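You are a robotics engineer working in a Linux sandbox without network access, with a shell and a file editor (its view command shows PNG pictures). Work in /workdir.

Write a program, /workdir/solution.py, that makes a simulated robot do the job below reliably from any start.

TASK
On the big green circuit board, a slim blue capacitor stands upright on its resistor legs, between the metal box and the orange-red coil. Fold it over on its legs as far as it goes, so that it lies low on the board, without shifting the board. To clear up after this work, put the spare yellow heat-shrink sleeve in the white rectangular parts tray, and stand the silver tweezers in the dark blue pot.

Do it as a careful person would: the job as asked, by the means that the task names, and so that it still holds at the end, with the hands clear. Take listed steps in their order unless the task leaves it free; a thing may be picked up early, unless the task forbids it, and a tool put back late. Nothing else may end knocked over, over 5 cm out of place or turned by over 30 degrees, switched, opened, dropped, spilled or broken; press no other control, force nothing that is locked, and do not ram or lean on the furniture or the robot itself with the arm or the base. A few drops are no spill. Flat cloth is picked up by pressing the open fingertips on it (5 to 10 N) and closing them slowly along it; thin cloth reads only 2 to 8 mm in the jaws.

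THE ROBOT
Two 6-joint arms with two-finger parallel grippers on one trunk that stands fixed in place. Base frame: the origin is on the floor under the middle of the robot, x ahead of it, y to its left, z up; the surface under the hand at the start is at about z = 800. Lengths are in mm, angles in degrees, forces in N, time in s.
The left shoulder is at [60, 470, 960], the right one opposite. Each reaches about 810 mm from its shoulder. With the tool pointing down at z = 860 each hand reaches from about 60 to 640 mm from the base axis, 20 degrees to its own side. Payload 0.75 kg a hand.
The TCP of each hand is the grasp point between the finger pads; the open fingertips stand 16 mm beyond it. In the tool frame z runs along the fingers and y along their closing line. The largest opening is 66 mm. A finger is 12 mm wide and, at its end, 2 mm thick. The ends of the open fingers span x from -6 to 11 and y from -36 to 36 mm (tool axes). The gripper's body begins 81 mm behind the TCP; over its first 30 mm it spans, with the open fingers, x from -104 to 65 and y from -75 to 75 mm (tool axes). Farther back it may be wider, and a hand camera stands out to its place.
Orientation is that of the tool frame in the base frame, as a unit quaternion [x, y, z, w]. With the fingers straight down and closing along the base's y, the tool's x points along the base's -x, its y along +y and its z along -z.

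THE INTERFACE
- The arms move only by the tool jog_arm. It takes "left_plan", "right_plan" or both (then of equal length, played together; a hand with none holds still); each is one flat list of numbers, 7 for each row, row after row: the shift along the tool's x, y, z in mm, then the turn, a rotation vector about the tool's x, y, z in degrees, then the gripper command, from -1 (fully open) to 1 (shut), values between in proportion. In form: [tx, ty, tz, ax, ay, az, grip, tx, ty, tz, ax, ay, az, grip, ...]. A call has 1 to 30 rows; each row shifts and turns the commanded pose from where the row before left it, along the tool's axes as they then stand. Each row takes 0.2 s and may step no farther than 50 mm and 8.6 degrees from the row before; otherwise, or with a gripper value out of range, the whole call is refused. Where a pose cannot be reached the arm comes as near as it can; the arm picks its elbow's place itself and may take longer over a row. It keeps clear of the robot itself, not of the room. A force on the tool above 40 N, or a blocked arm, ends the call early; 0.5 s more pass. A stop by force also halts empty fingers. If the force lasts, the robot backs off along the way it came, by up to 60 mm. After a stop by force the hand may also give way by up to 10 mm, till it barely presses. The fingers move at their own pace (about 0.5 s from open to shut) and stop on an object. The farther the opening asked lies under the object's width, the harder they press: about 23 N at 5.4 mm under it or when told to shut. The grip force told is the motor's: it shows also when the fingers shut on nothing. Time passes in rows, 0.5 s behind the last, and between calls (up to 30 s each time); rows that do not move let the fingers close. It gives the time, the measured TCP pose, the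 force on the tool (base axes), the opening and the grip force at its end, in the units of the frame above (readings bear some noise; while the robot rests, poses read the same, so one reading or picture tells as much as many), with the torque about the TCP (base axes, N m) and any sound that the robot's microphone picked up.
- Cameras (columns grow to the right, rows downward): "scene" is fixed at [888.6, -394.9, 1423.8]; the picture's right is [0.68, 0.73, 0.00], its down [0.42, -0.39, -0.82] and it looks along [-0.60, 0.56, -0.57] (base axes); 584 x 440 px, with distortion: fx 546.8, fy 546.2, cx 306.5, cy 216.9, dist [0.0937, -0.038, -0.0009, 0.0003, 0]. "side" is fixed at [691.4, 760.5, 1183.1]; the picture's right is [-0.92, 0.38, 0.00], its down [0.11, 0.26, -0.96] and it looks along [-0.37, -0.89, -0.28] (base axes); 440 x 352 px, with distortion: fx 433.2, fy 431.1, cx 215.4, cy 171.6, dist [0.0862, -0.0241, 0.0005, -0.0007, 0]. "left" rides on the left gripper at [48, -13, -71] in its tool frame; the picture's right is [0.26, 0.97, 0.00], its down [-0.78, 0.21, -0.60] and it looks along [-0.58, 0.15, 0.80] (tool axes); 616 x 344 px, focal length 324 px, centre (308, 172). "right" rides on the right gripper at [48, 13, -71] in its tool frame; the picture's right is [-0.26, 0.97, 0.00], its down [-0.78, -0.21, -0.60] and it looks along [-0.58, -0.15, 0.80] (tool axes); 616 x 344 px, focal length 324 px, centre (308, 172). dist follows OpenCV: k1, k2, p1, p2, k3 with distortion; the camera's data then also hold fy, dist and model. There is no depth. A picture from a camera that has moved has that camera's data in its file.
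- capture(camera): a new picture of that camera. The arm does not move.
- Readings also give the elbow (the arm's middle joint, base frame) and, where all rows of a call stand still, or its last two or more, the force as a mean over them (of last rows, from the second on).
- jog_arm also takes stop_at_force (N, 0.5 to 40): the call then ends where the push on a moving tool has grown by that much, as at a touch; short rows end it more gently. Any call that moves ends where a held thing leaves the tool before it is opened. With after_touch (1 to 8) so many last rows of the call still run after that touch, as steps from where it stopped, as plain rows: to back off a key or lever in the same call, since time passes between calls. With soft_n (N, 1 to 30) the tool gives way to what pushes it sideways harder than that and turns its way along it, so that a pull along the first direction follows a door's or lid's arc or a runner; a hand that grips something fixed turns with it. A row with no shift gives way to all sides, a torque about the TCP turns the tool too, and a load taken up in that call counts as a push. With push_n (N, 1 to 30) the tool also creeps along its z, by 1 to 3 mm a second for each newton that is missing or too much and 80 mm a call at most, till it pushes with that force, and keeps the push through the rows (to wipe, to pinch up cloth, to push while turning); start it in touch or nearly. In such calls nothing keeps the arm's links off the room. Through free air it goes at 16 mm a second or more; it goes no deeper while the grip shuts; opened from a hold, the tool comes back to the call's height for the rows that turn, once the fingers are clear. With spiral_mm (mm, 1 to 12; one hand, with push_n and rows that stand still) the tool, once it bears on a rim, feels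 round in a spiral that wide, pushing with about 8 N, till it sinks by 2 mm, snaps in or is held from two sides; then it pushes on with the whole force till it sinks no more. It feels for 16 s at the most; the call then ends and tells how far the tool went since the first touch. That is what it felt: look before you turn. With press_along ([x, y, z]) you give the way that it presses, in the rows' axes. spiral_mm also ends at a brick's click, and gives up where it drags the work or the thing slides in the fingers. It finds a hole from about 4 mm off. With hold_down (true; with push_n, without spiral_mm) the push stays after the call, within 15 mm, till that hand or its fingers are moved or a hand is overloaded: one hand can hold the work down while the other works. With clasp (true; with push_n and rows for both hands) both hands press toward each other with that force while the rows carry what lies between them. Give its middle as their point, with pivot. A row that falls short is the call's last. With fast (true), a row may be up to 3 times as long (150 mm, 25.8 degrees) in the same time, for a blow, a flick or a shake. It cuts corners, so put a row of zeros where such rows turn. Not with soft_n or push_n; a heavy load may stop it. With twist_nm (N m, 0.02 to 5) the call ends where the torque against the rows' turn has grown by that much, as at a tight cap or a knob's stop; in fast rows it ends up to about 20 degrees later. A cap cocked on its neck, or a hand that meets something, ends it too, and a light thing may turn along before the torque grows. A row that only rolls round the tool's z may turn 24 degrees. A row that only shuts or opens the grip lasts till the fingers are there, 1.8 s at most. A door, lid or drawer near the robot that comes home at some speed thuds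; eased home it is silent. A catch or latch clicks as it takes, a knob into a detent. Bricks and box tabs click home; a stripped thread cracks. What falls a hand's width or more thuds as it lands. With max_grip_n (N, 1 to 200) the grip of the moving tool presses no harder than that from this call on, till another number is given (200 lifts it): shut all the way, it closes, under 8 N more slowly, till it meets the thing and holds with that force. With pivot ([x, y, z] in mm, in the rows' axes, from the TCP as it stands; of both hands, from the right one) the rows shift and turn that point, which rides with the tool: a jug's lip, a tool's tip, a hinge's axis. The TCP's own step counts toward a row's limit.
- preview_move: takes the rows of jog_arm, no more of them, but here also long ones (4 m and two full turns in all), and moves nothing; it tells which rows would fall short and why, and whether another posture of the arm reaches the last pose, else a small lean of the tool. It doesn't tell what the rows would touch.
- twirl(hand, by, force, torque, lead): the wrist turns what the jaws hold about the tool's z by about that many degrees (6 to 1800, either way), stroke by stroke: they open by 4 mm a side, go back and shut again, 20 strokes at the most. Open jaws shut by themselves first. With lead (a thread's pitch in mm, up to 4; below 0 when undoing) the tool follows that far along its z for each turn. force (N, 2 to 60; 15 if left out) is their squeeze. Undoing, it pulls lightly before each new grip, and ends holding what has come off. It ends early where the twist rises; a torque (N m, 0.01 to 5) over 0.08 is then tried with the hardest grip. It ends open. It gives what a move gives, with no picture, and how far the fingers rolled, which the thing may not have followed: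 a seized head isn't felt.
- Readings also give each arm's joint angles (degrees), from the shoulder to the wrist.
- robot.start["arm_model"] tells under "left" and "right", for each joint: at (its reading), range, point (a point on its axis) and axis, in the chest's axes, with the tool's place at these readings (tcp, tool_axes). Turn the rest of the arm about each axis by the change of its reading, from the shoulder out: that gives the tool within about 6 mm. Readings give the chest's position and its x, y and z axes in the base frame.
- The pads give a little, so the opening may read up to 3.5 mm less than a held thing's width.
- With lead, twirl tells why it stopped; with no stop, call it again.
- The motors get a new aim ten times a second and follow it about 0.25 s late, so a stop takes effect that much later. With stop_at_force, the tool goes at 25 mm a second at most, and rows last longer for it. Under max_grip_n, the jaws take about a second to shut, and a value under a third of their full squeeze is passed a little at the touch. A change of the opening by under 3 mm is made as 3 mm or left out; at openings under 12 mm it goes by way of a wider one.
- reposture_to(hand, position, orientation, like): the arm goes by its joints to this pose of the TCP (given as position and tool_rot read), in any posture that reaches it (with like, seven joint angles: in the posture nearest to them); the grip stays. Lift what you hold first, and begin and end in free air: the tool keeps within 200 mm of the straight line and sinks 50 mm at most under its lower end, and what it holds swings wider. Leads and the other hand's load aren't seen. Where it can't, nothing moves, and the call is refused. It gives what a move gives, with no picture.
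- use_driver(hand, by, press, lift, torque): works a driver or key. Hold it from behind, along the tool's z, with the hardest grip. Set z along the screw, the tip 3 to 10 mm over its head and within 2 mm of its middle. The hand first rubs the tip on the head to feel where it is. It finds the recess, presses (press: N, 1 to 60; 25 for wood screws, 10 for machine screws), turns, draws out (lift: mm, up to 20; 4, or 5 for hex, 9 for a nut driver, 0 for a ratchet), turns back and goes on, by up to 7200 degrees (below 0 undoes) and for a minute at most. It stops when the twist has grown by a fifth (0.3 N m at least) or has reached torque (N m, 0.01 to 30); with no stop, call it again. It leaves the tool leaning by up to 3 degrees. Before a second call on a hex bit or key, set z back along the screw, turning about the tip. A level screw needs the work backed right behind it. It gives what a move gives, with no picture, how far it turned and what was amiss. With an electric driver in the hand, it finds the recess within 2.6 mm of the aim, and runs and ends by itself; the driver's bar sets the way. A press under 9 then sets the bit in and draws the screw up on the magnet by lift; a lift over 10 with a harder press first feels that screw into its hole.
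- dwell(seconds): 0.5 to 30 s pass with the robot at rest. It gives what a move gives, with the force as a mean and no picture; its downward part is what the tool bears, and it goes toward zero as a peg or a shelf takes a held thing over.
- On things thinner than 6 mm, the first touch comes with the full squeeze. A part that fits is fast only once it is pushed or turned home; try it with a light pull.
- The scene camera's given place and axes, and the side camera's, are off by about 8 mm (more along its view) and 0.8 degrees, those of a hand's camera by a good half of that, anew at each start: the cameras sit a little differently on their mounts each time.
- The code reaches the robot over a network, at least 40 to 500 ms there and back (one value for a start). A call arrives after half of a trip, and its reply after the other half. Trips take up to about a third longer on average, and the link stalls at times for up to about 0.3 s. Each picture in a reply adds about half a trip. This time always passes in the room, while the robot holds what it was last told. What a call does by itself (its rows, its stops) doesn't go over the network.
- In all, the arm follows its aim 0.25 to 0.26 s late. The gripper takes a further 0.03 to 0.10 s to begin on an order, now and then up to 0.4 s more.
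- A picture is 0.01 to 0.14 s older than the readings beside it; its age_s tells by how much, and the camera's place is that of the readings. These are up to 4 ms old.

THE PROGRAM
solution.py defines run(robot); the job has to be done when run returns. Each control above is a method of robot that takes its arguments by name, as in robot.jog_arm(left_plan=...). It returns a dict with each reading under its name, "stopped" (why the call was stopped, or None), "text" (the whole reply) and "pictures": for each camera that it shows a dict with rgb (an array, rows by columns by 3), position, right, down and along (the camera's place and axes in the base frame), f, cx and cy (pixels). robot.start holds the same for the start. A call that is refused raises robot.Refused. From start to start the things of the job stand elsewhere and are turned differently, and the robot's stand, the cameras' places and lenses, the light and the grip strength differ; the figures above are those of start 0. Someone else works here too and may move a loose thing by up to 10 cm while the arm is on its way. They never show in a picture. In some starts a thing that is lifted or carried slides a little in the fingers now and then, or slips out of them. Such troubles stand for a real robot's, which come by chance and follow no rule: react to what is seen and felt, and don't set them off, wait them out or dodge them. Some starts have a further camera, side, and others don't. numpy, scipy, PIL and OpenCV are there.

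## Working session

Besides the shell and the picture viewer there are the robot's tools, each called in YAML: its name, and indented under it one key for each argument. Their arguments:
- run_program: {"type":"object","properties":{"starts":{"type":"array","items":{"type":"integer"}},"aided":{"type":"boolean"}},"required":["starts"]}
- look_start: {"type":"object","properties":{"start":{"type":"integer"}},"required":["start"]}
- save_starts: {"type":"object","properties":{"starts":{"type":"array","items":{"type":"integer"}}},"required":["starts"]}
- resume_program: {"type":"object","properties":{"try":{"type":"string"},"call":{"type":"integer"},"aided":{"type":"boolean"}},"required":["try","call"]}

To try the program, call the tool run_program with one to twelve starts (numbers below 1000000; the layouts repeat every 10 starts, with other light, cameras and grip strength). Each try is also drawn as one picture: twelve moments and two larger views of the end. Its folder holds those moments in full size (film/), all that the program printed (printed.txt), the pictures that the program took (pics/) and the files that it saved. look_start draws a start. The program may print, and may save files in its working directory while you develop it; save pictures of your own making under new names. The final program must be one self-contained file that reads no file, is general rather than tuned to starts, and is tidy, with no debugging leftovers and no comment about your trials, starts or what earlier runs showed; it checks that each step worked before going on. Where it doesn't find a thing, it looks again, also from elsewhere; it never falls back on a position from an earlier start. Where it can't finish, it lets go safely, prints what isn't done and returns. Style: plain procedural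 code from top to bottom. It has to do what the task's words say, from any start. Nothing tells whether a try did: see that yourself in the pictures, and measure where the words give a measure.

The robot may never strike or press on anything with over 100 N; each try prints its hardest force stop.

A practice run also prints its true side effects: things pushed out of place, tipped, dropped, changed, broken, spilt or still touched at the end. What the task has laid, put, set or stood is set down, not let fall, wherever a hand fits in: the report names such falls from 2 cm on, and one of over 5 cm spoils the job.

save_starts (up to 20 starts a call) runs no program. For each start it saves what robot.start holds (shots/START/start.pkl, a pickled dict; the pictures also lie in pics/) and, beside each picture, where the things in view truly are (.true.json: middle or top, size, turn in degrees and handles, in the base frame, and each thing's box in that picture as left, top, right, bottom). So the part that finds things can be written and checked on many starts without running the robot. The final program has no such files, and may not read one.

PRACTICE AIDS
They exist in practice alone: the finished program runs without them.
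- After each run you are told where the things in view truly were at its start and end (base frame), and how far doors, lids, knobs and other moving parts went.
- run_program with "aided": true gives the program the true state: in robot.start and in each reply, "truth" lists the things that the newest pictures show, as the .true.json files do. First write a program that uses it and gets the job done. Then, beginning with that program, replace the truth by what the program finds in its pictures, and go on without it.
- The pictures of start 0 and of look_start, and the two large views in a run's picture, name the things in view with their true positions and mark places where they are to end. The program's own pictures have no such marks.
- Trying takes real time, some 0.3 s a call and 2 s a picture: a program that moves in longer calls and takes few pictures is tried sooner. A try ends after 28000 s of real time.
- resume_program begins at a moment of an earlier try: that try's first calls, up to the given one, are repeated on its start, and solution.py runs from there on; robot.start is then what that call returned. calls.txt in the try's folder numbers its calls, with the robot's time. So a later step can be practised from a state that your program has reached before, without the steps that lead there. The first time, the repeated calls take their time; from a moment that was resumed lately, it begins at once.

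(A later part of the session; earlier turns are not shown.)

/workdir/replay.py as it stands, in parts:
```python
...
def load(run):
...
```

```bash
cd /workdir && cat src/b_see.py
```

```text
# ---------------------------------------------------------------- colours and shapes

def ramp(values, low, high):
    return np.clip((values - low) / (high - low), 0.0, 1.0)


def balanced(view):
    """The picture scaled so that the light bench top is white, of brightness 1."""
    palest = view.rgb.min(axis=2)
    low, high = np.percentile(palest, [85, 95])
    return np.float32(view.rgb / np.maximum(view.rgb[(palest >= low) & (palest <= high)].mean(axis=0), 1))


def colour_map(view, name):
    """How much each pixel has the named colour, from 0 to 1."""
    rgb = 200 * balanced(view) if name in ("slate", "yellow") else np.float32(view.rgb)
    total = rgb.sum(axis=2)
    r, g, b = np.moveaxis(rgb, 2, 0) / (total + 20)
    if name == "green":
        return ramp(g - r, 0.12, 0.22) * ramp(g - b, 0.0, 0.06)
    if name == "red":
        return ramp(r - g, 0.13, 0.28)
    if name == "navy":
        return ramp(b - g, 0.04, 0.16) * ramp(g - r, 0.16, 0.08)
    if name == "slate":
        return ramp(b - r, 0.04, 0.1) * ramp(b - r, 0.45, 0.35) * ramp(b - g, 0.0, 0.04) * ramp(total, 420, 340)
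    return ramp(g - b - np.abs(r - g), 0.03, 0.16)


def sample(view, image, points):
    """The image's values where the points lie in the view, and which of them can be seen there."""
    pixels = np.float32(project(view, points)).reshape(len(points), -1, 2).clip(-10, 2000)
    shown = cv2.remap(np.uint8(~view.hidden), pixels, None, cv2.INTER_NEAREST).reshape(points.shape[:-1]) > 0
    values = cv2.remap(np.float32(image), pixels, None, cv2.INTER_LINEAR, borderMode=cv2.BORDER_REPLICATE)
    return values.reshape(shown.shape + image.shape[2:]), shown


def vote(views, name, points):
    """How well the views that show each point agree that it has the named colour."""
    values, shown = zip(*(sample(view, colour_map(view, name), points) for view in views))
    return np.sum(np.multiply(values, shown), axis=0) / (np.sum(shown, axis=0) + 0.5)


def grid(centre, reach, step):
    """Points all round the centre, as far as `reach` along each axis; a level sheet if two are given."""
    lines = [np.arange(-far, far + 1e-6, step) for far in reach] + [0.0] * (3 - len(reach))
    return centre + np.stack(np.meshgrid(*lines, indexing="ij"), axis=-1).squeeze()


def search_sheet(near, height):
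    """Points at this height to search on, and their spacing: finely round a place, else all over the bench."""
    if near is None:
        return grid([420, 0, BENCH_Z + height], [300, 620], 2.0), 2.0
    return grid(level(near) + (BENCH_Z + height) * UP, [170, 170], 1.0), 1.0


def blobs(mask):
    """The connected parts of a mask, the largest first."""
    labels, count = ndimage.label(mask, np.ones((3, 3)))
    sizes = np.bincount(labels.ravel())
    return [labels == label for label in sorted(range(1, count + 1), key=lambda label: -sizes[label])[:25]]


def box_round(points):
    """Middle, direction, length and width of the smallest level box round the points."""
    middle, sides, angle = cv2.minAreaRect(points[:, :2].astype(np.float32))
    along = turn((angle + 90 * (sides[1] > sides[0])) * UP)[:, 0]
    return SimpleNamespace(place=np.append(middle, points[:, 2].mean()), along=along,
                           length=max(sides), width=min(sides))


def in_box(points, box, margin=0.0):
    return ((np.abs((points - box.place) @ box.along) < box.length / 2 + margin)
            & (np.abs((points - box.place) @ np.cross(UP, box.along)) < box.width / 2 + margin))


def best_match(wanted, unwanted, points, step, shape, angles):
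    """Place, direction and score of the best fit of a shape to two images laid on the points.

    The shape gives two masks over its own axes: where the first image counts for it, and the second against.
    """
    spots = grid(np.zeros(3), [84, 84], step)

    def fit(angle):
        inside, outside = shape(*np.moveaxis(spots @ turn(angle * UP), 2, 0)[:2])
        scores = (cv2.filter2D(np.float32(wanted), -1, np.float32(inside / inside.sum()))
                  - cv2.filter2D(np.float32(unwanted), -1, np.float32(outside / outside.sum())))
        return SimpleNamespace(place=points.reshape(-1, 3)[scores.argmax()], along=turn(angle * UP)[:, 0],
                               score=scores.max(), angle=angle)

    best = max(map(fit, angles), key=lambda match: match.score)
    finer = best.angle + np.linspace(-0.5, 0.5, 7) * (angles[1] - angles[0])
    return max(map(fit, finer), key=lambda match: match.score)


# ---------------------------------------------------------------- finding the things

BODY_HEIGHT = 22.0                      # of the middle of the capacitor's body over the board
BODY_RADIUS = 2.7
FULL_FOLD = 68.0
SLEEVE_LENGTH, SLEEVE_RADIUS = 32.0, 3.5
TRAY_LENGTH, TRAY_WIDTH, TRAY_HEIGHT, TRAY_FLOOR = 110.0, 84.0, 14.0, 3.0
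POT_RADIUS, POT_HEIGHT, POT_FLOOR = 40.0, 80.0, 6.0
TWEEZERS_LENGTH = 121.0


def find_board(views):
    """The box round the largest green patch on the bench, or None."""
    points = grid([550, 0, BENCH_Z + BOARD_HEIGHT], [450, 700], 2.0)
    green = ndimage.binary_opening(vote(views, "green", points) > 0.3, iterations=2)
    patches = blobs(ndimage.binary_closing(green, iterations=8))
    if patches and patches[0].sum() * 2.0 ** 2 > 3000:
        return box_round(points[patches[0]])
    return None


def find_capacitor(views, board):
    """The middle of the navy body that stands above the board beside something red, or None."""
    reach = board.length / 2 + 20
    points = grid(board.place + BODY_HEIGHT * UP, [reach, reach, 6], 1.5)
    navy, red = (ndimage.gaussian_filter(vote(views, name, points), 1.0).mean(axis=2) for name in ("navy", "red"))
    points = points.mean(axis=2)
    score = navy * ndimage.maximum_filter(red, 17) * in_box(points, board)
    return points.reshape(-1, 3)[score.argmax()] if score.max() > 0.03 else None


def centre_capacitor(views, rough):
    """The middle of the upright body, from close views, or None if they do not show it."""
    points = grid(rough, [12, 12, 20], 0.5)
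    score = ndimage.gaussian_filter(vote(views, "navy", points) ** 2, [3, 3, 9], mode="constant")
    return points.reshape(-1, 3)[score.argmax()] if score.max() > 0.12 else None


def on_arc(foot, ahead, angle, radius):
    """The point so far up the capacitor when it is folded by this angle."""
    return foot + radius * (np.cos(np.radians(angle)) * UP + np.sin(np.radians(angle)) * ahead)


def fold_angle(views, foot, ahead):
    """By how much the views show the body folded, or None if they do not show it."""
    angles = np.arange(-10, 90, 1.0)
    points = np.array([[[on_arc(foot, ahead, angle, BODY_HEIGHT + along) + aside * np.cross(UP, ahead)
                         for aside in np.arange(-4, 4.1, 0.5)] for along in range(-4, 5)] for angle in angles])
    score = ndimage.gaussian_filter((vote(views, "navy", points) ** 2).mean(axis=1), 3.0, mode="constant").max(axis=1)
    return angles[score.argmax()] if score.max() > 0.08 else None


def sleeve_shape(u, v):
    outside = np.maximum(np.abs(u) - SLEEVE_LENGTH / 2, np.abs(v) - SLEEVE_RADIUS)
    return ramp(outside, 2.0, 0.0), ramp(np.abs(outside - 6.0), 4.0, 3.0)


def find_sleeve(view, near=None):
    points, step = search_sheet(near, SLEEVE_RADIUS)
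    yellow, shown = sample(view, colour_map(view, "yellow"), points)
    green = sample(view, colour_map(view, "green"), points)[0]
    return best_match(yellow * shown, yellow + green, points, step, sleeve_shape, np.arange(0, 180, 6))


def tray_shape(u, v):
    corner = 9.0
    u, v = np.abs(u) - TRAY_LENGTH / 2 + corner, np.abs(v) - TRAY_WIDTH / 2 + corner
    off_rim = np.abs(np.hypot(u.clip(0), v.clip(0)) + np.maximum(u, v).clip(None, 0) - corner + 1.7)
    return ramp(off_rim, 2.0, 0.5), ramp(np.abs(off_rim - 4.5), 2.0, 1.0)


def find_tray(view, near=None):
    """The best match of a pale, narrow rim."""
    points, step = search_sheet(near, TRAY_HEIGHT)
    light, shown = sample(view, np.log(balanced(view).min(axis=2) + 0.05), points)
    ridge = np.tanh((light - ndimage.gaussian_filter(light, 4 / step)) / 0.05) / 2
    ridge *= shown & (ndimage.minimum_filter(light, int(12 / step) | 1) > np.log(0.3))
    tray = best_match(ridge, ridge, points, step, tray_shape, np.arange(0, 180, 4))
    tray.length, tray.width = TRAY_LENGTH, TRAY_WIDTH
    return tray


def pot_shape(u, v):
    """The ring outside is open on one side, where the pot's wall shows."""
    radius = np.hypot(u, v)
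    return radius < POT_RADIUS, (radius > POT_RADIUS) & (radius < POT_RADIUS + 10) & (u > -15)


def find_pot(view, near=None):
    points, step = search_sheet(near, POT_HEIGHT)
    slate, shown = sample(view, colour_map(view, "slate"), points)
    slate = np.where(shown, slate, 0.4)
    return best_match(slate, slate, points, step, pot_shape, np.arange(0, 360, 30))


def tweezers_shape(u, v):
    """The points lie toward +u; the ground beyond the two ends weighs most."""
    half = TWEEZERS_LENGTH / 2
    half_width = np.interp(u, [-half, -30, 12, 35, half], [3.8, 3.9, 5.0, 3.5, 0.5])
    outside = np.maximum(np.abs(v) - half_width, np.abs(u) - half)
    ends = ramp(np.abs(np.abs(u) - half - 12), 7.0, 6.0) * ramp(np.abs(v), 5.0, 4.0)
    return ramp(outside, 2.0, 1.0), ramp(np.abs(outside - 6.5), 4.0, 3.0) + 10 * ends


def find_tweezers(view, near=None):
    """The best match of a slim grey thing that stands out from light, plain ground."""
    points, step = search_sheet(near, 2.0)
    rgb, shown = sample(view, balanced(view), points)
    ground = cv2.medianBlur(np.uint8(np.clip(160 * rgb, 0, 255)), int(36 / step) | 1) / 160
    contrast = np.mean(np.log((rgb + 0.1) / (ground + 0.1)) ** 2, axis=2)
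    marked = np.tanh(ndimage.gaussian_filter(contrast, 1.0 / step) / 0.12 ** 2)
    shown &= ground.max(axis=2) > 0.55
    tray = find_tray(view, near)
    if tray.score > 0.3:
        shown &= ~in_box(on_plane(view, project(view, points), BENCH_Z + TRAY_HEIGHT / 2), tray, 6)
    grey = ramp(rgb.min(axis=2), 0.2, 0.4) * ramp(rgb.min(axis=2) / (rgb.max(axis=2) + 0.01), 0.4, 0.6)
    return best_match(np.where(shown, marked * grey, 0.2), np.where(shown, marked, 0.2), points, step,
                      tweezers_shape, np.arange(0, 360, 4))


def room_shape(u, v):
    """The sleeve with a finger on each side of it."""
    footprint = ramp(np.hypot(u / 25, v / 16), 1.0, 0.6)
    return footprint, footprint


def find_room(view, tray):
    """The place and direction on the tray's floor where the least is in the sleeve's way."""
    points = grid(level(tray.place) + (BENCH_Z + TRAY_FLOOR + 2) * UP, [70, 70], 1.0)
    light, shown = sample(view, np.log(balanced(view).mean(axis=2) + 0.05), points)
    parts = ramp(np.abs(ndimage.gaussian_filter(light, 0.7) - ndimage.gaussian_filter(light, 2.5)), 0.02, 0.05)
    taken = np.where(shown & in_box(points, tray, -5), parts * in_box(points, tray, -13), 1.0)
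    return best_match(0 * taken, taken, points, 1.0, room_shape, np.arange(0, 180, 15))
```

```bash
cd /workdir && cat src/c_fold.py src/d_tidy.py src/dev.py e15.py e11.py
```

```text
# ---------------------------------------------------------------- folding the capacitor

CLOSE_STATIONS = [(175, -20), (170, 30), (180, 70)]


def survey(arm, board):
    """Views of the board from several sides, on which the arm is then calibrated."""
    distance = np.linalg.norm(level(board.place - arm.shoulder)) / 2
    views = [make_view(arm.robot.start["pictures"][arm.side], arm)]
    views += look_around(arm, board.place, [(1.2 * distance, 0), (distance, -33), (0.88 * distance, 0), (distance, 35)])
    calibrate(arm, views)
    return views


def leaning_pose(place, toward, lean, drift=0.0, roll=0.0):
    """The fingertips at the place, swung by `lean` toward a direction and drifting to its left."""
    side = np.cross(UP, toward)
    along = unit(np.sin(np.radians(lean)) * toward + drift * side - np.cos(np.radians(lean)) * UP)
    across = unit(side - along * (side @ along))
    return make_pose(place, np.column_stack([np.cross(across, along), across, along]) @ turn(roll * UP))


def reaching_pose(arm, wanted_stretch, place, toward, **options):
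    """The most upright leaning pose for which the arm stretches no farther than wanted."""
    poses = [leaning_pose(place, toward, lean, **options) for lean in np.arange(10.0, 50.0, 0.25)]
    return next((pose for pose in poses if stretch(arm, pose) < wanted_stretch), poses[-1])


def holding_pose(arm, views, obstacles):
    """The pose of shut fingers on a bare patch of the board, as near the capacitor as the other hand lets them."""
    board = find_board(views)
    points = grid(board.place, [160, 160], 1.5)
    room = 1.5 * ndimage.distance_transform_edt(vote(views, "green", points) > 0.4)
    off_middle = (points - board.place) @ board.along * np.sign(board.along @ (arm.shoulder - board.place))
    costs = np.abs(off_middle - 75) / 3 + 5 * (12 - room).clip(0)
    chosen = (costs == ndimage.minimum_filter(costs, 9)) & (room > 7) & (off_middle > 68)
    poses = []
    for cost, spot in zip(costs[chosen], points[chosen]):
        for lean, swing, roll in product(range(22, 47, 2), range(-40, 41, 10), (-30, 0, 30)):
            pose = leaning_pose(spot, turn(swing * UP) @ unit(level(spot - arm.shoulder)), lean, roll=roll)
            if EASY_STRETCH - 8 < stretch(arm, pose) < EASY_STRETCH + 16:
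                poses.append((cost + abs(swing) / 4 + abs(roll) / 15, pose))
    return best_pose(arm, poses, 0.0, obstacles)[1]


def rest_on_board(arm, pose):
    """Set the shut fingers down lightly, by lowering the upper arm and the forearm together."""
    joints, lowering = joints_for(arm, pose), np.array([0, 1.0, 0.6, 0, 0, 0])
    travel(arm, forward(arm, joints + arm.offsets - 3.5 * lowering)[0])
    set_opening(arm, 0.0)
    for left in (1.8, 0.7):
        move_joints(arm, [joints - left * lowering], pace=8, rests=2)
    note(arm,'above',pose)
    move_joints(arm, [joints], pace=4, push=-1.0 * UP)


def on_lead(arm, foot, ahead, angle, radius, aside=0.0):
    """The pose of the shut hand on the capacitor's free lead, when that is folded by this angle.

    The fingers' flat faces the arm at first. The hand leans away from the metal box, and more as the
    fold goes on, so that shoulder and elbow each keep moving one way.
    """
    side = np.cross(UP, ahead)
    bearing = unit(level(foot - arm.shoulder)) @ side
    drift = np.sign(bearing) * np.interp(abs(bearing), [0.45, 0.51], [0.14, 0.2])
    last = leaning_pose(on_arc(foot, ahead, FULL_FOLD, 36), ahead, 38, drift)
    wanted = np.clip(stretch(arm, last), 576, 591) + 3.0 * (1 - angle / FULL_FOLD)
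    aside += np.interp(angle, [0, FULL_FOLD], [1.5, 0.5])
    place = on_arc(foot, ahead, angle, radius) + on_arc(aside * side, ahead, angle - 90, 2.0)
    return reaching_pose(arm, wanted, place, ahead, drift=drift, roll=90 - np.interp(angle, [0, 55], [35 * bearing, 0]))


def reach_behind(arm, foot, ahead, angle):
    """Bring the shut fingers behind the lead, which is folded by this angle."""
    poses = [on_lead(arm, foot, ahead, angle - back, radius) for back, radius in ((24, 75), (20, 58), (16, 49), (10, 44))]
    travel(arm, raised(arm, poses[0], 100), 100, rests=0)
    set_opening(arm, 0.0)
    move(arm, poses[:2], pace=12, rests=2)
    move(arm, poses[2:3], pace=5, rests=2)
    move(arm, poses[3:], pace=4, rests=3)
    return poses[3]


def fold_over(arm, foot, ahead, angle, force):
    """Follow the lead through the rest of its fold in one go, and press it down at the end."""
    out = unit(level(foot - arm.shoulder))
    angles = np.arange(FULL_FOLD, angle - 6, -6.0)[::-1]
    poses = [on_lead(arm, foot, ahead, at, np.interp(at, [0, FULL_FOLD], [42, 40])) for at in angles]
    pushes = [on_arc(0.0, out, at + 105, np.interp(at - angle, [0, 15], [0, 3.5])) for at in angles]
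    return move(arm, poses + poses[-1:], pace=11, rests=2, push=pushes + [on_arc(0.0, out, 175, force)])


# ---------------------------------------------------------------- clearing up

SLEEVE = SimpleNamespace(name="sleeve", find=find_sleeve, least=0.55, opening=24.0, closed=3.5,
                         hold_at=0.0, look_from=20.0, ways=(1, -1))
TWEEZERS = SimpleNamespace(name="tweezers", find=find_tweezers, least=0.55, opening=23.0, closed=0.0,
                           hold_at=-39.0, look_from=85.0, ways=(1,))
TRAY = SimpleNamespace(name="tray", find=find_tray, least=0.45)
POT = SimpleNamespace(name="pot", find=find_pot, least=0.8)


def places_to_look(arm, kind, guess):
    """Where a thing was seen last, where the fixed cameras suggest it, and then the bench piece by piece."""
    if guess is not None:
        yield guess
    park(arm)
    for match in sorted(map(kind.find, fixed_views(arm.robot)), key=lambda match: -match.score):
        yield match.place
    for x, y in product((400, 280, 520), (0, 130, -130, 260, -260, 390, -390)):
        yield np.array([x, y, BENCH_Z])


def search(arm, kind, guess=None):
    """Find a thing in the middle of a close view of this hand's camera."""
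    for place in places_to_look(arm, kind, guess):
        for bearing in (0, 10, 50, -50):
            for view in look_around(arm, place, [(290, bearing)]):
                match = kind.find(view, place)
                match.view = view
                if match.score > kind.least and np.linalg.norm(level(match.place - place)) < 35:
                    return match
                place = match.place if match.score > 0.6 * kind.least else None
            if place is None:
                break
    raise Unfinished("the %s cannot be found" % kind.name)


def outline_points(tray, pot):
    """Points on the tray's rim and on the pot's wall, for the hand to keep clear of."""
    ring = np.array([turn(angle * UP)[:, 0] for angle in range(0, 360, 6)])
    wall = [pot.place + POT_RADIUS * ring - depth * UP for depth in range(0, 80, 10)]
    half_sides = np.array([tray.along / (TRAY_LENGTH / 2), np.cross(UP, tray.along) / (TRAY_WIDTH / 2)])
    return np.vstack(wall + [tray.place + ring / np.abs(ring @ half_sides.T).max(axis=1, keepdims=True)])


def best_pose(arm, poses, opening, obstacles):
    """Of poses listed with their costs, the one that the hand reaches best and with room round it, or None."""
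    rated = []
    for cost, pose in poses:
        room = clearance(pose, opening, obstacles)
        joints = joints_for(arm, pose) if room > 1 else None
        if joints is not None:
            strain = max(0, WELL_BENT - joints[2], joints[2] - 135) + max(0, 20 - abs(joints[4])) + abs(joints[5]) / 40
            rated.append((cost + strain + 3 * max(0, 10 - room), pose))
    return min(rated, key=lambda pair: pair[0], default=(np.inf, None))


def grasp_pose(arm, kind, thing, obstacles):
    """The cost and pose of a grasp across the thing's width, with the fingertips on the bench."""
    place = level(thing.place + kind.hold_at * thing.along) + BENCH_Z * UP
    poses = []
    for way, lean, skew in product(kind.ways, (0, -12, 12, -24, 24, -36, 36), (0, -10, 10)):
        ahead = turn(skew * UP) @ thing.along * -way
        poses.append((1.5 * abs(lean) + 2 * abs(skew), make_pose(place, hand_axes(ahead, ahead, lean))))
    return best_pose(arm, poses, kind.opening, obstacles)


def touch_down(arm, pose):
    """Lower the hand till it rests on what is under the pose, then take the push off it again."""
    move(arm, [shifted(pose, -2 * UP)], pace=5, push=-1.0 * UP)
    press(arm, 1.5 * UP, rests=1)


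def is_holding(arm, kind):
    return kind.closed + 1.5 < arm.opening < 14.0


def pick_up(arm, kind, thing, obstacles):
    """Take a thing off the bench after a last look from right over it. The grasp's pose, or None."""
    height = CLEAR_HEIGHT
    for _ in range(3):
        pose = grasp_pose(arm, kind, thing, obstacles)[1]
        if pose is None:
            raise Unfinished("the %s hand cannot get at the %s" % (arm.side, kind.name))
        over = raised(arm, shifted(pose, kind.look_from * unit(level(pose[:3, 0]))), 45)
        if clearance(over, FULL_OPENING, obstacles) < 15:
            over = raised(arm, over, 100)
        if not travel(arm, over, height, rests=4):
            return None
        seen = kind.find(look(arm), thing.place)
        if seen.score < 0.8 * kind.least:
            return None
        still = np.linalg.norm(seen.place - thing.place) < 12 and abs(seen.along @ thing.along) > 0.98
        thing.place, thing.along = seen.place, seen.along
        if still:
            break
    else:
        return None
    pose = grasp_pose(arm, kind, thing, obstacles)[1]
    if pose is None:
        return None
    set_opening(arm, kind.opening)
    travel(arm, shifted(pose, 12 * UP), over[2, 3] - BENCH_Z)
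    settle(arm, shifted(pose, 12 * UP), 3.5)
    touch_down(arm, pose)
    set_opening(arm, kind.closed)
    grasp = hand_pose(arm)
    move(arm, [raised(arm, grasp, 30)], pace=10, rests=2)
    return grasp if is_holding(arm, kind) else None


def let_go(arm, way_out):
    """Open the fingers just enough, draw them back, and open them fully."""
    set_opening(arm, max(arm.opening + 8.0, 14.0))
    move(arm, [shifted(hand_pose(arm), way_out)], pace=12, rests=0)
    set_opening(arm, FULL_OPENING)


def lay_in_tray(arm, grasp, room, obstacles):
    """Carry the sleeve low to the free place in the tray and set it down there."""
    lying = unit(level(grasp[:3, 0]))
    poses = []
    for way, lean in product((1, -1), (0, 12, 24, 36)):
        swing = np.degrees(np.arctan2(np.cross(lying, way * room.along)[2], way * lying @ room.along))
        out = np.cross(unit(level(room.place - arm.shoulder)), UP)
        axes = turn(lean * out) @ turn(swing * UP) @ grasp[:3, :3]
        poses.append((1.5 * lean, make_pose(level(room.place) + (BENCH_Z + TRAY_FLOOR) * UP, axes)))
    pose = best_pose(arm, poses, 14.0, obstacles[obstacles[:, 2] > BENCH_Z + TRAY_HEIGHT + 1])[1]
    if pose is None:
        raise Unfinished("the %s hand cannot reach into the tray" % arm.side)
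    path = np.linspace(grasp[:3, 3], pose[:3, 3], 12)
    in_the_way = np.linalg.norm(level(path[:, None] - obstacles[obstacles[:, 2] > BENCH_Z + 30]), axis=2).min() < 70
    over = shifted(pose, 22 * UP)
    if not travel(arm, over, CLEAR_HEIGHT if in_the_way else 30) or not is_holding(arm, SLEEVE):
        return
    settle(arm, over, 2.5)
    touch_down(arm, shifted(pose, 3 * UP))
    let_go(arm, 40 * UP)


def holding_upright(foot, pointing, place, ahead, slant):
    """The hand's pose that puts the foot of held tweezers at the place, their top slanting ahead.

    The foot and the way they point are given in the hand's axes.
    """
    axes = hand_axes(ahead, ahead, 90 - slant - np.degrees(np.arctan2(pointing[2], pointing[0])))
    return make_pose(place - axes @ foot, axes)


def standing_pose(arm, foot, pointing, pot, obstacles):
    """The cost and pose in which held tweezers stand on the pot's floor, about to lean on its far rim."""
    poses = []
    for slant, bearing in product((15, 9, 21), range(-60, 61, 20)):
        ahead = turn(bearing * UP) @ unit(level(pot.place - arm.shoulder))
        aside = POT_RADIUS - 8 - (POT_HEIGHT - POT_FLOOR) * np.tan(np.radians(slant))
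        place = level(pot.place) + aside * ahead + (BENCH_Z + POT_FLOOR) * UP
        poses.append((abs(slant - 15) + abs(bearing) / 10, holding_upright(foot, pointing, place, ahead, slant)))
    return best_pose(arm, poses, 16.0, obstacles)


def stand_in_pot(arm, grasp, tweezers, pot, obstacles):
    """Turn the held tweezers points down over the pot, lower them to its floor and let go."""
    foot = (tweezers.place + TWEEZERS_LENGTH / 2 * tweezers.along - grasp[:3, 3]) @ grasp[:3, :3] * [1, 0, 1]
    pointing = tweezers.along @ grasp[:3, :3]
    pose = standing_pose(arm, foot, pointing, pot, obstacles)[1]
    if pose is None:
        raise Unfinished("the %s hand cannot reach into the pot" % arm.side)
    ahead = np.cross(pose[:3, 1], UP)
    over = holding_upright(foot, pointing, pot.place + 28 * UP, ahead, 5)
    before = raised(arm, make_pose(over[:3, 3], hand_axes(ahead, ahead, 30)), 0)
    if not (move(arm, [raised(arm, grasp, 150), before, over], pace=30, rests=3) and is_holding(arm, TWEEZERS)):
        return
    settle(arm, over, 4.0)
    inside = holding_upright(foot, pointing, pot.place - 20 * UP, ahead, 9)
    near = shifted(pose, 12 * UP - 4 * ahead)
    move(arm, [inside, near], pace=12, rests=3)
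    move(arm, [pose], pace=4, rests=3, push=0 * UP)
    set_opening(arm, 26.0)
    move(arm, [shifted(pose, 10 * UP - 20 * pose[:3, 2]), shifted(over, -25 * over[:3, 2])], pace=12, rests=0)
    set_opening(arm, FULL_OPENING)
    move(arm, [before], pace=30, rests=0)

# ---- development helpers
import pickle, time
np.set_printoptions(precision=1,suppress=True,linewidth=200)
LOG=[]
def wrap(robot):
    for name in ('jog_arm','capture'):
        def mk(name,f):
            def g(**kw):
                r=f(**kw); LOG.append((name,kw,r)); return r
            return g
        setattr(robot,name,mk(name,getattr(robot,name)))
    LOG.append(('start',{},robot.start))
def save(extra=None):
    pickle.dump((LOG,extra),open('log.pkl','wb'))
def truth(r,name):
    return [t for t in r['truth'] if name in t['name']]
def tell(arm,tag,goal):
    robot=arm.robot
    r=robot.capture(camera='side' if 'side' in robot.start['pictures'] else 'scene')
    c=truth(r,'capac')
    if not c: c=truth(robot.capture(camera='scene'),'capac')
    note(arm,tag,goal,c and (c[0]['now'],c[0]['pivot'][:2]))
def note(arm,tag,goal,more=''):
    h=hand_pose(arm)
    print(tag,'err',h[:3,3]-goal[:3,3],'lean',round(np.degrees(np.arccos(-h[2,2]))),'q',arm.joints[[1,2,4]],'F',round(np.linalg.norm(arm.reply[arm.side+'_contact_force'])),arm.reply['stopped'] or '',more)
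def run(robot):
    wrap(robot)
    try: go(robot)
    finally: save()
def go(robot):
    left,right=make_arm(robot,'left'),make_arm(robot,'right')
    V0=[make_view(p,{'left':left,'right':right}.get(k)) for k,p in robot.start['pictures'].items()]
    board=find_board(V0)
    park(left)
    R=survey(right,board)
    pot=search(right,POT);print('pot',pot.place,pot.score)
    ob=outline_points(SimpleNamespace(place=np.zeros(3),along=np.array([1.,0,0])),pot)
    t=time.process_time();hp=holding_pose(right,R,ob);print('spot',hp[:3,3]-find_board(R).place,'clear',clearance(hp,0,ob),joints_for(right,hp),time.process_time()-t)
    park(right)
    V=survey(left,board)
    board=find_board(V);c=find_capacitor(V,board)
    W=look_around(left,c,CLOSE_STATIONS,70)
    calibrate(left,V+W);c0=c;c=centre_capacitor(W,c);board=find_board(V+W)
    side=board.along*np.sign(board.along@(c-board.place));ahead=np.cross(side,UP);print(c,'ahead',ahead*100,len(V),len(W))
    foot=c-BODY_HEIGHT*UP
    park(left)
    rest_on_board(right,hp);note(right,'touch',hp)
    p=reach_behind(left,foot,ahead,0);tell(left,'p0',p);robot.capture(camera='scene')
    press(right,-16*UP);note(right,'hold',hp,right.reply['right_contact_force'])
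    fold_over(left,foot,ahead,0,13);end=on_lead(left,foot,ahead,68,40);note(left,'end',end,left.reply['right_contact_force'])
    move(left,[end,on_lead(left,foot,ahead,45,48),on_lead(left,foot,ahead,20,70)],pace=14,rests=0)
    take_readings(right,left.reply);note(right,'held',hp)
    move(right,[hand_pose(right),raised(right,hp,60)],pace=12,rests=0);tell(left,'up',end)
    park(right);set_opening(right,FULL_OPENING)
    set_opening(left,FULL_OPENING)
    W=look_around(left,c0,CLOSE_STATIONS,70)
    print('angle',fold_angle(W,foot,ahead),[float(fold_angle([w],foot,ahead) or -99) for w in W])
    park(left)
def tell(arm,tag,goal):
    robot=arm.robot
    r=robot.capture(camera='side' if 'side' in robot.start['pictures'] else 'scene')
    c=truth(r,'capac');b=truth(r,'processor')
    if not c: c=truth(robot.capture(camera='scene'),'capac')
    h=hand_pose(arm)
    print(tag,'err',h[:3,3]-goal[:3,3],'lean',round(np.degrees(np.arccos(-h[2,2]))),'q',arm.joints[[1,2,4]],'F',round(np.linalg.norm(arm.reply[arm.side+'_contact_force'])),arm.reply['stopped'] or '',c and (c[0]['now'],c[0]['pivot']))
def run(robot):
    wrap(robot)
    try: go(robot)
    finally: save()
def go(robot):
    left,right=make_arm(robot,'left'),make_arm(robot,'right')
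    V0=[make_view(p,{'left':left,'right':right}.get(k)) for k,p in robot.start['pictures'].items()]
    board=find_board(V0)
    park(left)
    R=survey(right,board)
    pot=search(right,POT);print('pot',pot.place,pot.score)
    park(right)
    V=survey(left,board)
    board=find_board(V);c=find_capacitor(V,board)
    W=look_around(left,c,CLOSE_STATIONS,70)
    calibrate(left,V+W);c=centre_capacitor(W,c);board=find_board(V+W)
    side=board.along*np.sign(board.along@(c-board.place));ahead=np.cross(side,UP);print(c,'ahead',ahead*100,len(R),len(V),len(W))
    foot=c-BODY_HEIGHT*UP
    print('angle',fold_angle(W,foot,ahead))
    tray=search(left,TRAY);room=find_room(tray.view,tray)
    ob=outline_points(tray,pot)
    park(left)
    hp=hold_board(right,R,ob);tell(right,'hold',hp)
    push_capacitor(left,foot,ahead,28)
    park(left)
    move(right,[hp,raised(right,hp,60)],pace=10,rests=0,free=False);park(right);set_opening(right,FULL_OPENING)
    W=look_around(left,on_arc(foot,ahead,50,BODY_HEIGHT),CLOSE_STATIONS,70)
    print('angle',fold_angle(W,foot,ahead),[fold_angle([w],foot,ahead) for w in W])
    sl=None
    for k in range(3):
        sl=search(left,SLEEVE,sl and sl.place);print('sleeve',sl.place,sl.score)
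        g=pick_up(left,SLEEVE,sl,ob);print('op',left.opening,left.reply['left_grasp_force'])
        if g is not None: break
        let_go(left,20*UP)
    lay_in_tray(left,g,room,ob)
    tw=search(left,TWEEZERS);print('tw',tw.place,tw.along,tw.score)
    cost=lambda a: grasp_pose(a,TWEEZERS,tw,ob)[0]+standing_pose(a,np.array([100.,0,0]),np.array([1.,0,0]),pot,ob)[0]
    print('costs',cost(left),cost(right))
    arm=min((left,right),key=cost)
    if arm is right: park(left)
    pot=search(arm,POT,pot.place);print('pot',pot.place,pot.score);ob=outline_points(tray,pot)
    for k in range(3):
        tw=search(arm,TWEEZERS,tw.place);print('tw',tw.place,tw.along,tw.score)
        g=pick_up(arm,TWEEZERS,tw,ob);print('op',arm.opening)
        if g is not None: break
        let_go(arm,20*UP)
    stand_in_pot(arm,g,tw,pot,ob)
    look_around(arm,pot.place,[(260,0),(260,50)],200)
    park(arm)
```

```bash
cd /workdir && cat t26.py t27.py t28.py calls.py lastpics.py replay.py; ls runs; ls runs/019* | head -30
```

```text
import pickle,os
exec(open('replay.py').read())
for f in 'b_see c_fold'.split(): exec(open(f'src/{f}.py').read())
out={}
if os.path.exists('foldviews.pkl'): out=pickle.load(open('foldviews.pkl','rb'))
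for run in sys.argv[1:]:
    rb,A,V=load('runs/'+run);a=A['left'];vs=V['left']
    calibrate(a,vs[:8])
    for v in vs: v.pose=forward(a,v.joints+a.offsets)[0]@a.mount;v.hidden=a.fingers
    board=find_board(vs[:8]);c=centre_capacitor(vs[5:8],find_capacitor(vs[:5],board))
    side=board.along*np.sign(board.along@(c-board.place))
    after=vs[9:12] if run=='014_start0' else vs[-3:]
    tr=[t for v in after for t in v.truth if 'capac' in t['name']][0]
    slim=lambda v:SimpleNamespace(rgb=v.rgb,lens=v.lens,pose=v.pose,hidden=v.hidden)
    out[run]=dict(before=[slim(v) for v in vs[5:8]],after=[slim(v) for v in after],c=c,ahead=np.cross(side,UP),now=tr['now'],pivot=tr['pivot'])
    print(run,c,tr['now'],tr['pivot'])
pickle.dump(out,open('foldviews.pkl','wb'))
import pickle
for f in 'a_core b_see'.split(): exec(open(f'src/{f}.py').read())
np.set_printoptions(precision=1,suppress=True,linewidth=200)
D=pickle.load(open('foldviews.pkl','rb'))
def align(view,earlier,place):
    near=min(earlier,key=lambda e:np.linalg.norm(e.pose[:3,3]-view.pose[:3,3]))
    then=sample(near,near.rgb,grid(place,[25,25],0.25))[0]
    points=grid(place,[45,45],0.25)
    fit=cv2.matchTemplate(sample(view,view.rgb,points)[0],then,cv2.TM_CCOEFF_NORMED)
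    shift=grid(np.zeros(3),[20,20],0.25).reshape(-1,3)[fit.argmax()]
    view.pose=shifted(view.pose,-shift);return shift[:2],fit.max()
from mont import mont
ims=[]
for run,d in D.items():
    foot=d['c']-22*UP;ah=d['ahead']
    a0=fold_angle(d['after'],foot,ah)
    s=[align(v,d['before'],foot+3*UP-12*ah) for v in d['after']]
    print(run,d['now'],'before',fold_angle(d['before'],foot,ah),'raw',a0,'aligned',fold_angle(d['after'],foot,ah),[fold_angle([v],foot,ah) for v in d['after']],*[f'{x} {y:.2f}' for x,y in s])
    if d['now']>40:
      for v in d['after']:
        p=project(v,on_arc(foot,ah,50,20));im=cv2.resize(cv2.getRectSubPix(v.rgb,(90,90),(float(p[0]),float(p[1]))),None,fx=3,fy=3,interpolation=cv2.INTER_CUBIC)
        nv=cv2.resize(cv2.getRectSubPix(np.float32(colour_map(v,'navy')),(90,90),(float(p[0]),float(p[1]))),None,fx=3,fy=3)
        nv=np.uint8(np.dstack([nv]*3)*255)
        for r in (0,15,22,29,47):
            q=(project(v,on_arc(foot,ah,d['now'],r))-p+44.5)*3+1
            for i in (im,nv): cv2.circle(i,(int(q[0]),int(q[1])),2,(255,255,0),-1)
        ims+=[im,nv]
mont(ims[:30],6,'v/a.png')
exec(open('t27.py').read().split('from mont')[0])
def ridge(view):
    light=np.log(view.rgb[...,0]+30.0).astype(np.float32)
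    return ramp(ndimage.gaussian_filter(light,0.7)-ndimage.median_filter(light,9),0.0,0.4)
for run,d in D.items():
    foot=d['c']-22*UP;ah=d['ahead'];side=np.cross(UP,ah)
    for v in d['after']: align(v,d['before'],foot+3*UP-12*ah)
    for tag,views,now in (('before',d['before'],0),('after',d['after'],d['now'])):
        R=[ridge(v) for v in views]
        angles=np.arange(now-12,now+12,0.5);asides=np.arange(-2,6,0.25);rs=np.arange(32,50,1.0)
        best=[]
        for slope in (0,0.05,0.1,0.15,0.2):
            P=np.array([[[on_arc(foot,ah,a,r)+(s+slope*(r-41))*side for r in rs] for s in asides] for a in angles])
            S=np.mean([sample(v,r,P)[0] for v,r in zip(views,R)],axis=(0,3));i,j=np.unravel_index(S.argmax(),S.shape);best.append((S.max(),slope,angles[i],asides[j]))
        b=max(best);rr=np.arange(44,60,1.0)
        prof=np.mean([sample(v,r,np.array([[on_arc(foot,ah,b[2],x)+(b[3]+b[1]*(x-41))*side for x in rr]]))[0] for v,r in zip(views,R)],axis=0)[0]
        print(run,tag,now,'score %.2f slope %.2f angle %.1f aside %.2f'%b,'end',rr[np.argmax(prof<0.4*b[0])])
import pickle,sys,numpy as np
np.set_printoptions(precision=1,suppress=True,linewidth=200)
L,extra=pickle.load(open(sys.argv[1]+'/log.pkl','rb'))
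a=int(sys.argv[2]) if len(sys.argv)>2 else 0; b=int(sys.argv[3]) if len(sys.argv)>3 else 999
for i,(n,kw,r) in enumerate(L):
    if n!='jog_arm' or not a<=i<=b: continue
    h='left' if 'left_plan' in kw else 'right'
    print(i,f"{r['time']:.1f}",h[0],len(kw[h+'_plan'])//7,r[h+'_position'],np.array(r[h+'_joint angles'])[[0,1,3,4,5,6]],'F',r[h+'_contact_force'],'op',r[h+'_opening'],r[h+'_grasp_force'],r['stopped'] or '',[l for l in r['text'].split('\n')[1:] if not l.startswith(('right_','left_','chest','left joints','right joints','stopped'))] or '')
import pickle,sys,cv2
from mont import mont
L,_=pickle.load(open(sys.argv[1]+'/log.pkl','rb'));a,b=int(sys.argv[2]),int(sys.argv[3]);cams=sys.argv[4].split(',') if len(sys.argv)>4 else None
ims=[]
for i,(n,kw,r) in enumerate(L):
    if n=='capture' and a<=i<=b and (not cams or kw['camera'] in cams):
        im=r['pictures'][kw['camera']]['rgb'].copy();cv2.putText(im,str(i),(5,20),0,0.6,(255,0,0),2);ims.append(im)
mont(ims,min(3,len(ims)),'v/a.png')
import pickle,time,sys
exec(open('/workdir/src/a_core.py').read())
import sfm
np.set_printoptions(precision=1,suppress=True,linewidth=200)
def load(run):
    L,extra=pickle.load(open(run+'/log.pkl','rb'))
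    rb=SimpleNamespace(start=L[0][2]);A={h:make_arm(rb,h) for h in('left','right')}
    V={h:[make_view(rb.start['pictures'][h],A[h])] for h in A}
    for i,(n,kw,r) in enumerate(L[1:]):
        if n=='jog_arm':
            for h in A: take_readings(A[h],r)
        elif kw['camera'] in A:
            v=make_view(r['pictures'][kw['camera']],A[kw['camera']]);v.truth=r.get('truth');v.call=i+1;V[kw['camera']].append(v)
    return rb,A,V
002_start0
003_start0
004_start0
005_start0
005_start1
005_start5
005_start6
006_start0
006_start4
006_start7
007_start0
008_start0
009_start0
009_start1
010_start1
010_start4
011_start1
012_start0
013_start0
014_start0
014_start7
015_start0
015_start7
016_start0
016_start7
017_start7
018_start0
018_start7
019_start0
019_start2
019_start4
runs/019_start0:
calls.txt
film
film.png
log.pkl
pics
printed.txt
solution.py

runs/019_start2:
calls.txt
film
film.png
log.pkl
pics
printed.txt
solution.py

runs/019_start4:
calls.txt
film
film.png
log.pkl
pics
printed.txt
solution.py
```

View /workdir/start0/pics/000_scene.png

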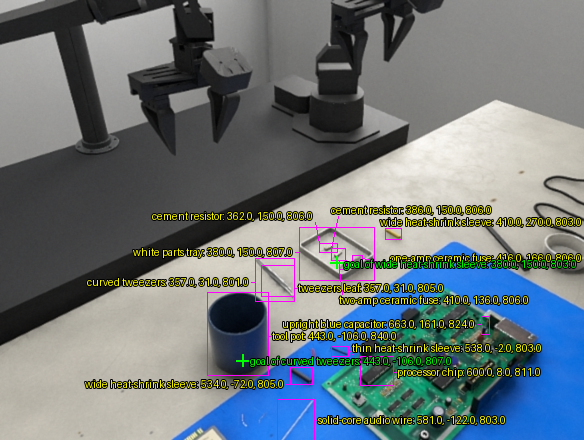

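View /workdir/runs/019_start0/film.png

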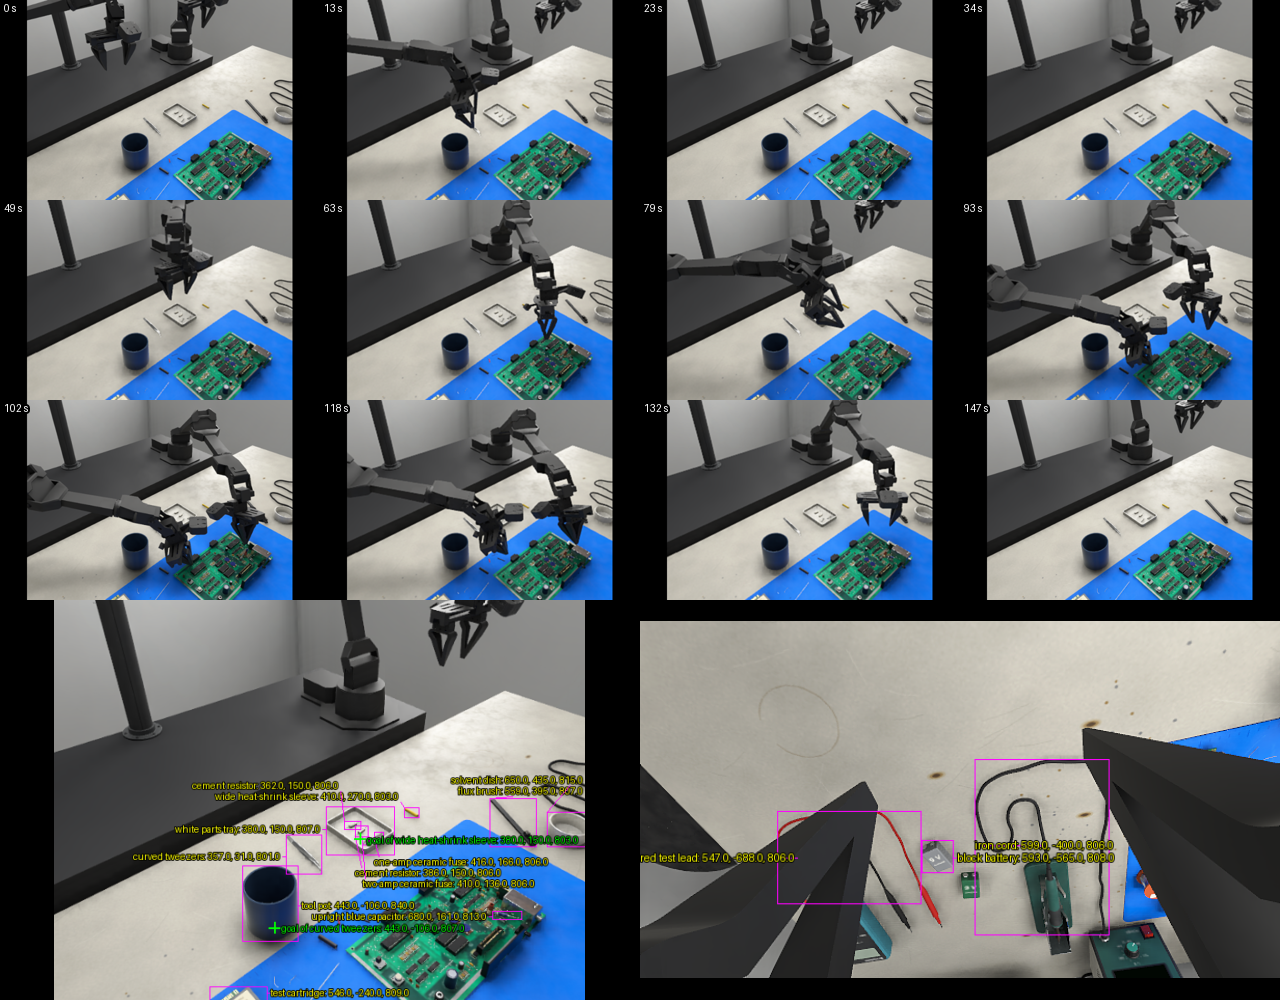

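```bash
cd /workdir && cat runs/019_start0/printed.txt; python calls.py runs/019_start0 | cut -c1-170; python - <<'E'
import json
t=json.load(open('shots/0/pics/000_scene.true.json')) if __import__('os').path.exists('shots/0/pics/000_scene.true.json') else None
import glob
print(glob.glob('shots/0/*'),glob.glob('shots/0/pics/*'))
E
```

```text
pot [ 446. -114.  880.] 0.92603207
spot [-68.5 -76.    0. ] clear 10.17279173373143 [41.6 61.  40.8  3.3 45.3 -2.1] 1.3860252589999993
[663.7 173.  828.5] ahead [100.    1.7  -0. ] 5 3
above err [0.3 3.2 9.5] lean 33 q [60.2 40.9 45.1] F 15  
touch err [0.6 1.2 3.9] lean 32 q [60.8 40.7 45.3] F 9  
p0 err [-0.1  1.4 -1.1] lean 25 q [53.9 44.8 55.2] F 8  (0.0, [663.0, 157.0])
hold err [-2.2 -1.4  3. ] lean 31 q [60.9 40.  47.2] F 21  [-11.0, -10.0, 14.2]
end err [-2.4 -3.5 -0.7] lean 38 q [58.2 46.2 38.1] F 12  [-6.1, -5.0, 15.0]
held err [-2.5 -1.7  2.8] lean 31 q [61.  39.8 47.6] F 21  
up err [-14.3  -1.5  49.2] lean 35 q [53.6 44.3 47.2] F 8  (68.0, [663.0, 157.0])
angle 61.0 [66.0, 59.0, 52.0]
1 3.1 l 12 [321.8, 470.7, 1054.0] [ -0.7 -18.1 109.9   0.7  88.6  -0.7] F [12.3, -0.8, 6.1] op 66.1 0.0  
2 6.5 r 14 [373.7, -82.7, 1050.1] [51.8 17.6 69.5 -2.  78.1  7.6] F [13.0, 18.2, 6.1] op 66.1 0.1  
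4 9.8 r 13 [376.4, 32.3, 983.1] [60.  32.2 61.4 -7.5 61.8 51. ] F [-10.0, -18.1, -3.1] op 66.1 0.1  
6 13.2 r 13 [445.8, -38.1, 946.8] [48.6 33.8 63.9 -1.2 63.1  4.8] F [1.6, 1.9, 5.5] op 66.1 0.0  
8 16.5 r 13 [509.1, -125.1, 1004.0] [ 36.8  33.2  53.4   2.   78.1 -42.8] F [5.6, 5.8, -5.8] op 66.1 0.0  
10 23.2 r 19 [324.1, -460.1, 1059.4] [ -0.8 -18.9 109.8   3.9  87.7  -2.8] F [14.2, 1.5, 3.7] op 66.1 0.1  
13 28.8 r 21 [314.3, -141.3, 1047.5] [50.7 10.1 79.5  3.3 89.2  3.9] F [-8.7, -11.1, -6.2] op 66.1 0.1  
15 34.4 r 16 [325.4, -461.7, 1055.8] [ -1.6 -18.  109.7   4.4  88.   -4. ] F [13.6, 0.6, 5.5] op 66.1 0.1  
16 39.2 l 21 [424.7, 163.0, 1049.3] [40.3 20.6 64.  -0.6 90.5  6.5] F [-13.1, 12.4, -7.2] op 66.1 0.2  
18 42.5 l 13 [521.1, 218.4, 997.6] [ 28.4  31.6  56.1   0.7  87.2 -38.5] F [-10.3, 4.3, -1.5] op 66.1 0.1  
20 45.5 l 12 [494.9, 137.5, 965.1] [37.5 37.7 51.8 -0.3 85.7  3.6] F [1.5, -0.4, 3.7] op 66.1 0.0  
22 48.9 l 13 [439.9, 70.6, 977.5] [47.8 29.8 64.  -4.  71.5 49.7] F [16.0, -17.5, 3.6] op 66.1 0.0  
24 55.2 l 17 [599.3, 204.0, 883.6] [ 25.3  43.8  57.8   3.3  61.9 -17.9] F [3.3, -1.7, 5.0] op 66.1 0.0  
26 59.3 l 17 [587.9, 155.6, 878.8] [30.5 43.8 59.9  1.1 55.2 38.2] F [1.0, -0.3, 4.5] op 66.1 0.0  
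28 62.8 l 14 [601.1, 123.7, 896.3] [32.7 46.4 52.9 -0.5 54.6 80.5] F [-18.4, 12.8, 0.5] op 66.1 0.1  
30 72.8 l 24 [325.6, 459.8, 1061.8] [ -0.5 -19.6 109.9   3.7  86.9   2.5] F [13.1, -2.7, 4.4] op 66.1 0.1  
31 79.4 r 30 [584.3, 2.2, 1014.9] [41.5 45.9 40.   2.6 45.7 -1.8] F [-4.3, -4.2, -0.4] op 66.1 0.0  
32 81.5 r 8 [584.0, 4.1, 878.8] [41.6 57.9 38.4  2.6 45.8 -1.7] F [-3.8, -3.7, 3.7] op 66.1 0.0  
33 83.1 r 3 [583.8, 3.9, 879.0] [41.6 57.9 38.2  2.6 46.2 -1.7] F [-24.1, -20.7, -0.5] op 0.0 17.9  
34 85.1 r 7 [578.7, 4.1, 857.7] [41.6 59.2 39.3  3.9 45.5 -2.2] F [-4.4, -4.4, 3.2] op 0.0 18.3  
35 86.9 r 6 [573.0, 0.0, 833.9] [41.7 60.4 40.6  4.1 45.3 -2.2] F [-10.1, -9.9, 4.3] op 0.0 18.2  
36 88.7 r 6 [573.2, -1.7, 828.2] [41.7 60.9 40.5  3.2 45.4 -1.8] F [4.1, 2.9, 6.9] op 0.0 18.5  
37 93.5 l 21 [614.3, 169.7, 913.8] [ 28.2  46.1  48.9   0.9  63.3 -74.4] F [-22.0, 12.0, -0.7] op 66.1 0.0  
38 95.1 l 3 [615.6, 168.1, 914.7] [ 28.4  46.6  47.7   0.6  63.8 -74.4] F [-23.3, 13.3, -3.2] op 0.0 18.2  
39 98.9 l 16 [634.6, 164.1, 871.5] [ 28.   53.   44.2   0.   59.9 -74.6] F [-9.4, 5.1, 3.2] op 0.0 18.5  
40 100.2 l 4 [643.8, 163.8, 871.6] [ 28.   53.2  44.6  -1.1  56.6 -74.3] F [3.8, -2.9, 5.1] op 0.0 18.1  
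41 101.8 l 5 [647.7, 166.0, 864.1] [ 27.8  53.8  45.   -1.9  55.2 -74.1] F [5.3, -3.4, 5.3] op 0.0 18.3  
44 104.2 r 8 [570.4, -3.7, 827.4] [41.9 61.  39.8  2.5 47.4 -1.3] F [-11.0, -10.0, 14.2] op 0.0 17.9  
45 109.5 l 23 [688.4, 162.6, 836.8] [ 28.   58.2  46.2 -10.8  38.  -52.4] F [-0.9, 0.0, 12.4] op 0.0 18.1  
46 112.1 l 10 [676.8, 163.5, 886.9] [ 28.1  53.6  44.3  -7.9  47.2 -66.3] F [0.7, -0.6, -8.3] op 0.0 18.5  
47 117.7 r 25 [561.2, -14.3, 874.5] [41.5 52.7 47.2  3.8 47.7 -2.1] F [5.6, 5.9, 2.8] op 0.0 18.7  
49 123.8 r 27 [322.0, -459.6, 1064.4] [ -1.1 -19.6 109.5   4.4  88.3  -3.6] F [13.8, 0.1, 4.1] op 0.0 18.6  
50 125.4 r 3 [321.0, -460.7, 1063.6] [ -1.3 -19.8 109.7   4.4  88.3  -3.8] F [9.7, 1.0, 1.1] op 66.1 0.1  
51 126.9 l 3 [676.5, 162.8, 892.7] [ 28.1  53.   44.4  -7.7  47.2 -66.3] F [-3.3, 1.5, -7.3] op 66.1 0.2  
52 132.1 l 23 [598.5, 205.0, 881.2] [ 25.2  44.   57.9   3.5  62.1 -18.3] F [1.9, -1.2, 3.5] op 66.1 0.0  
54 136.2 l 17 [588.8, 156.5, 879.4] [30.4 43.9 59.4  1.  55.6 38.2] F [-0.3, 1.3, 5.0] op 66.1 0.0  
56 139.8 l 14 [599.6, 123.3, 897.4] [32.9 45.9 53.6 -0.7 54.2 80.9] F [-18.3, 11.6, 0.3] op 66.1 0.1  
58 146.7 l 24 [326.6, 459.9, 1061.1] [ -0.4 -19.4 109.8   3.5  86.8   2.5] F [11.4, -1.5, 3.5] op 66.1 0.1  
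['shots/0/start.pkl', 'shots/0/pics'] ['shots/0/pics/000_scene.png', 'shots/0/pics/000_left.json', 'shots/0/pics/000_left.png', 'shots/0/pics/000_side.true.json', 'shots/0/pics/000_scene.json', 'shots/0/pics/000_scene.true.json', 'shots/0/pics/000_right.true.json', 'shots/0/pics/000_right.png', 'shots/0/pics/000_left.true.json', 'shots/0/pics/000_side.json', 'shots/0/pics/000_right.json', 'shots/0/pics/000_side.png']
```

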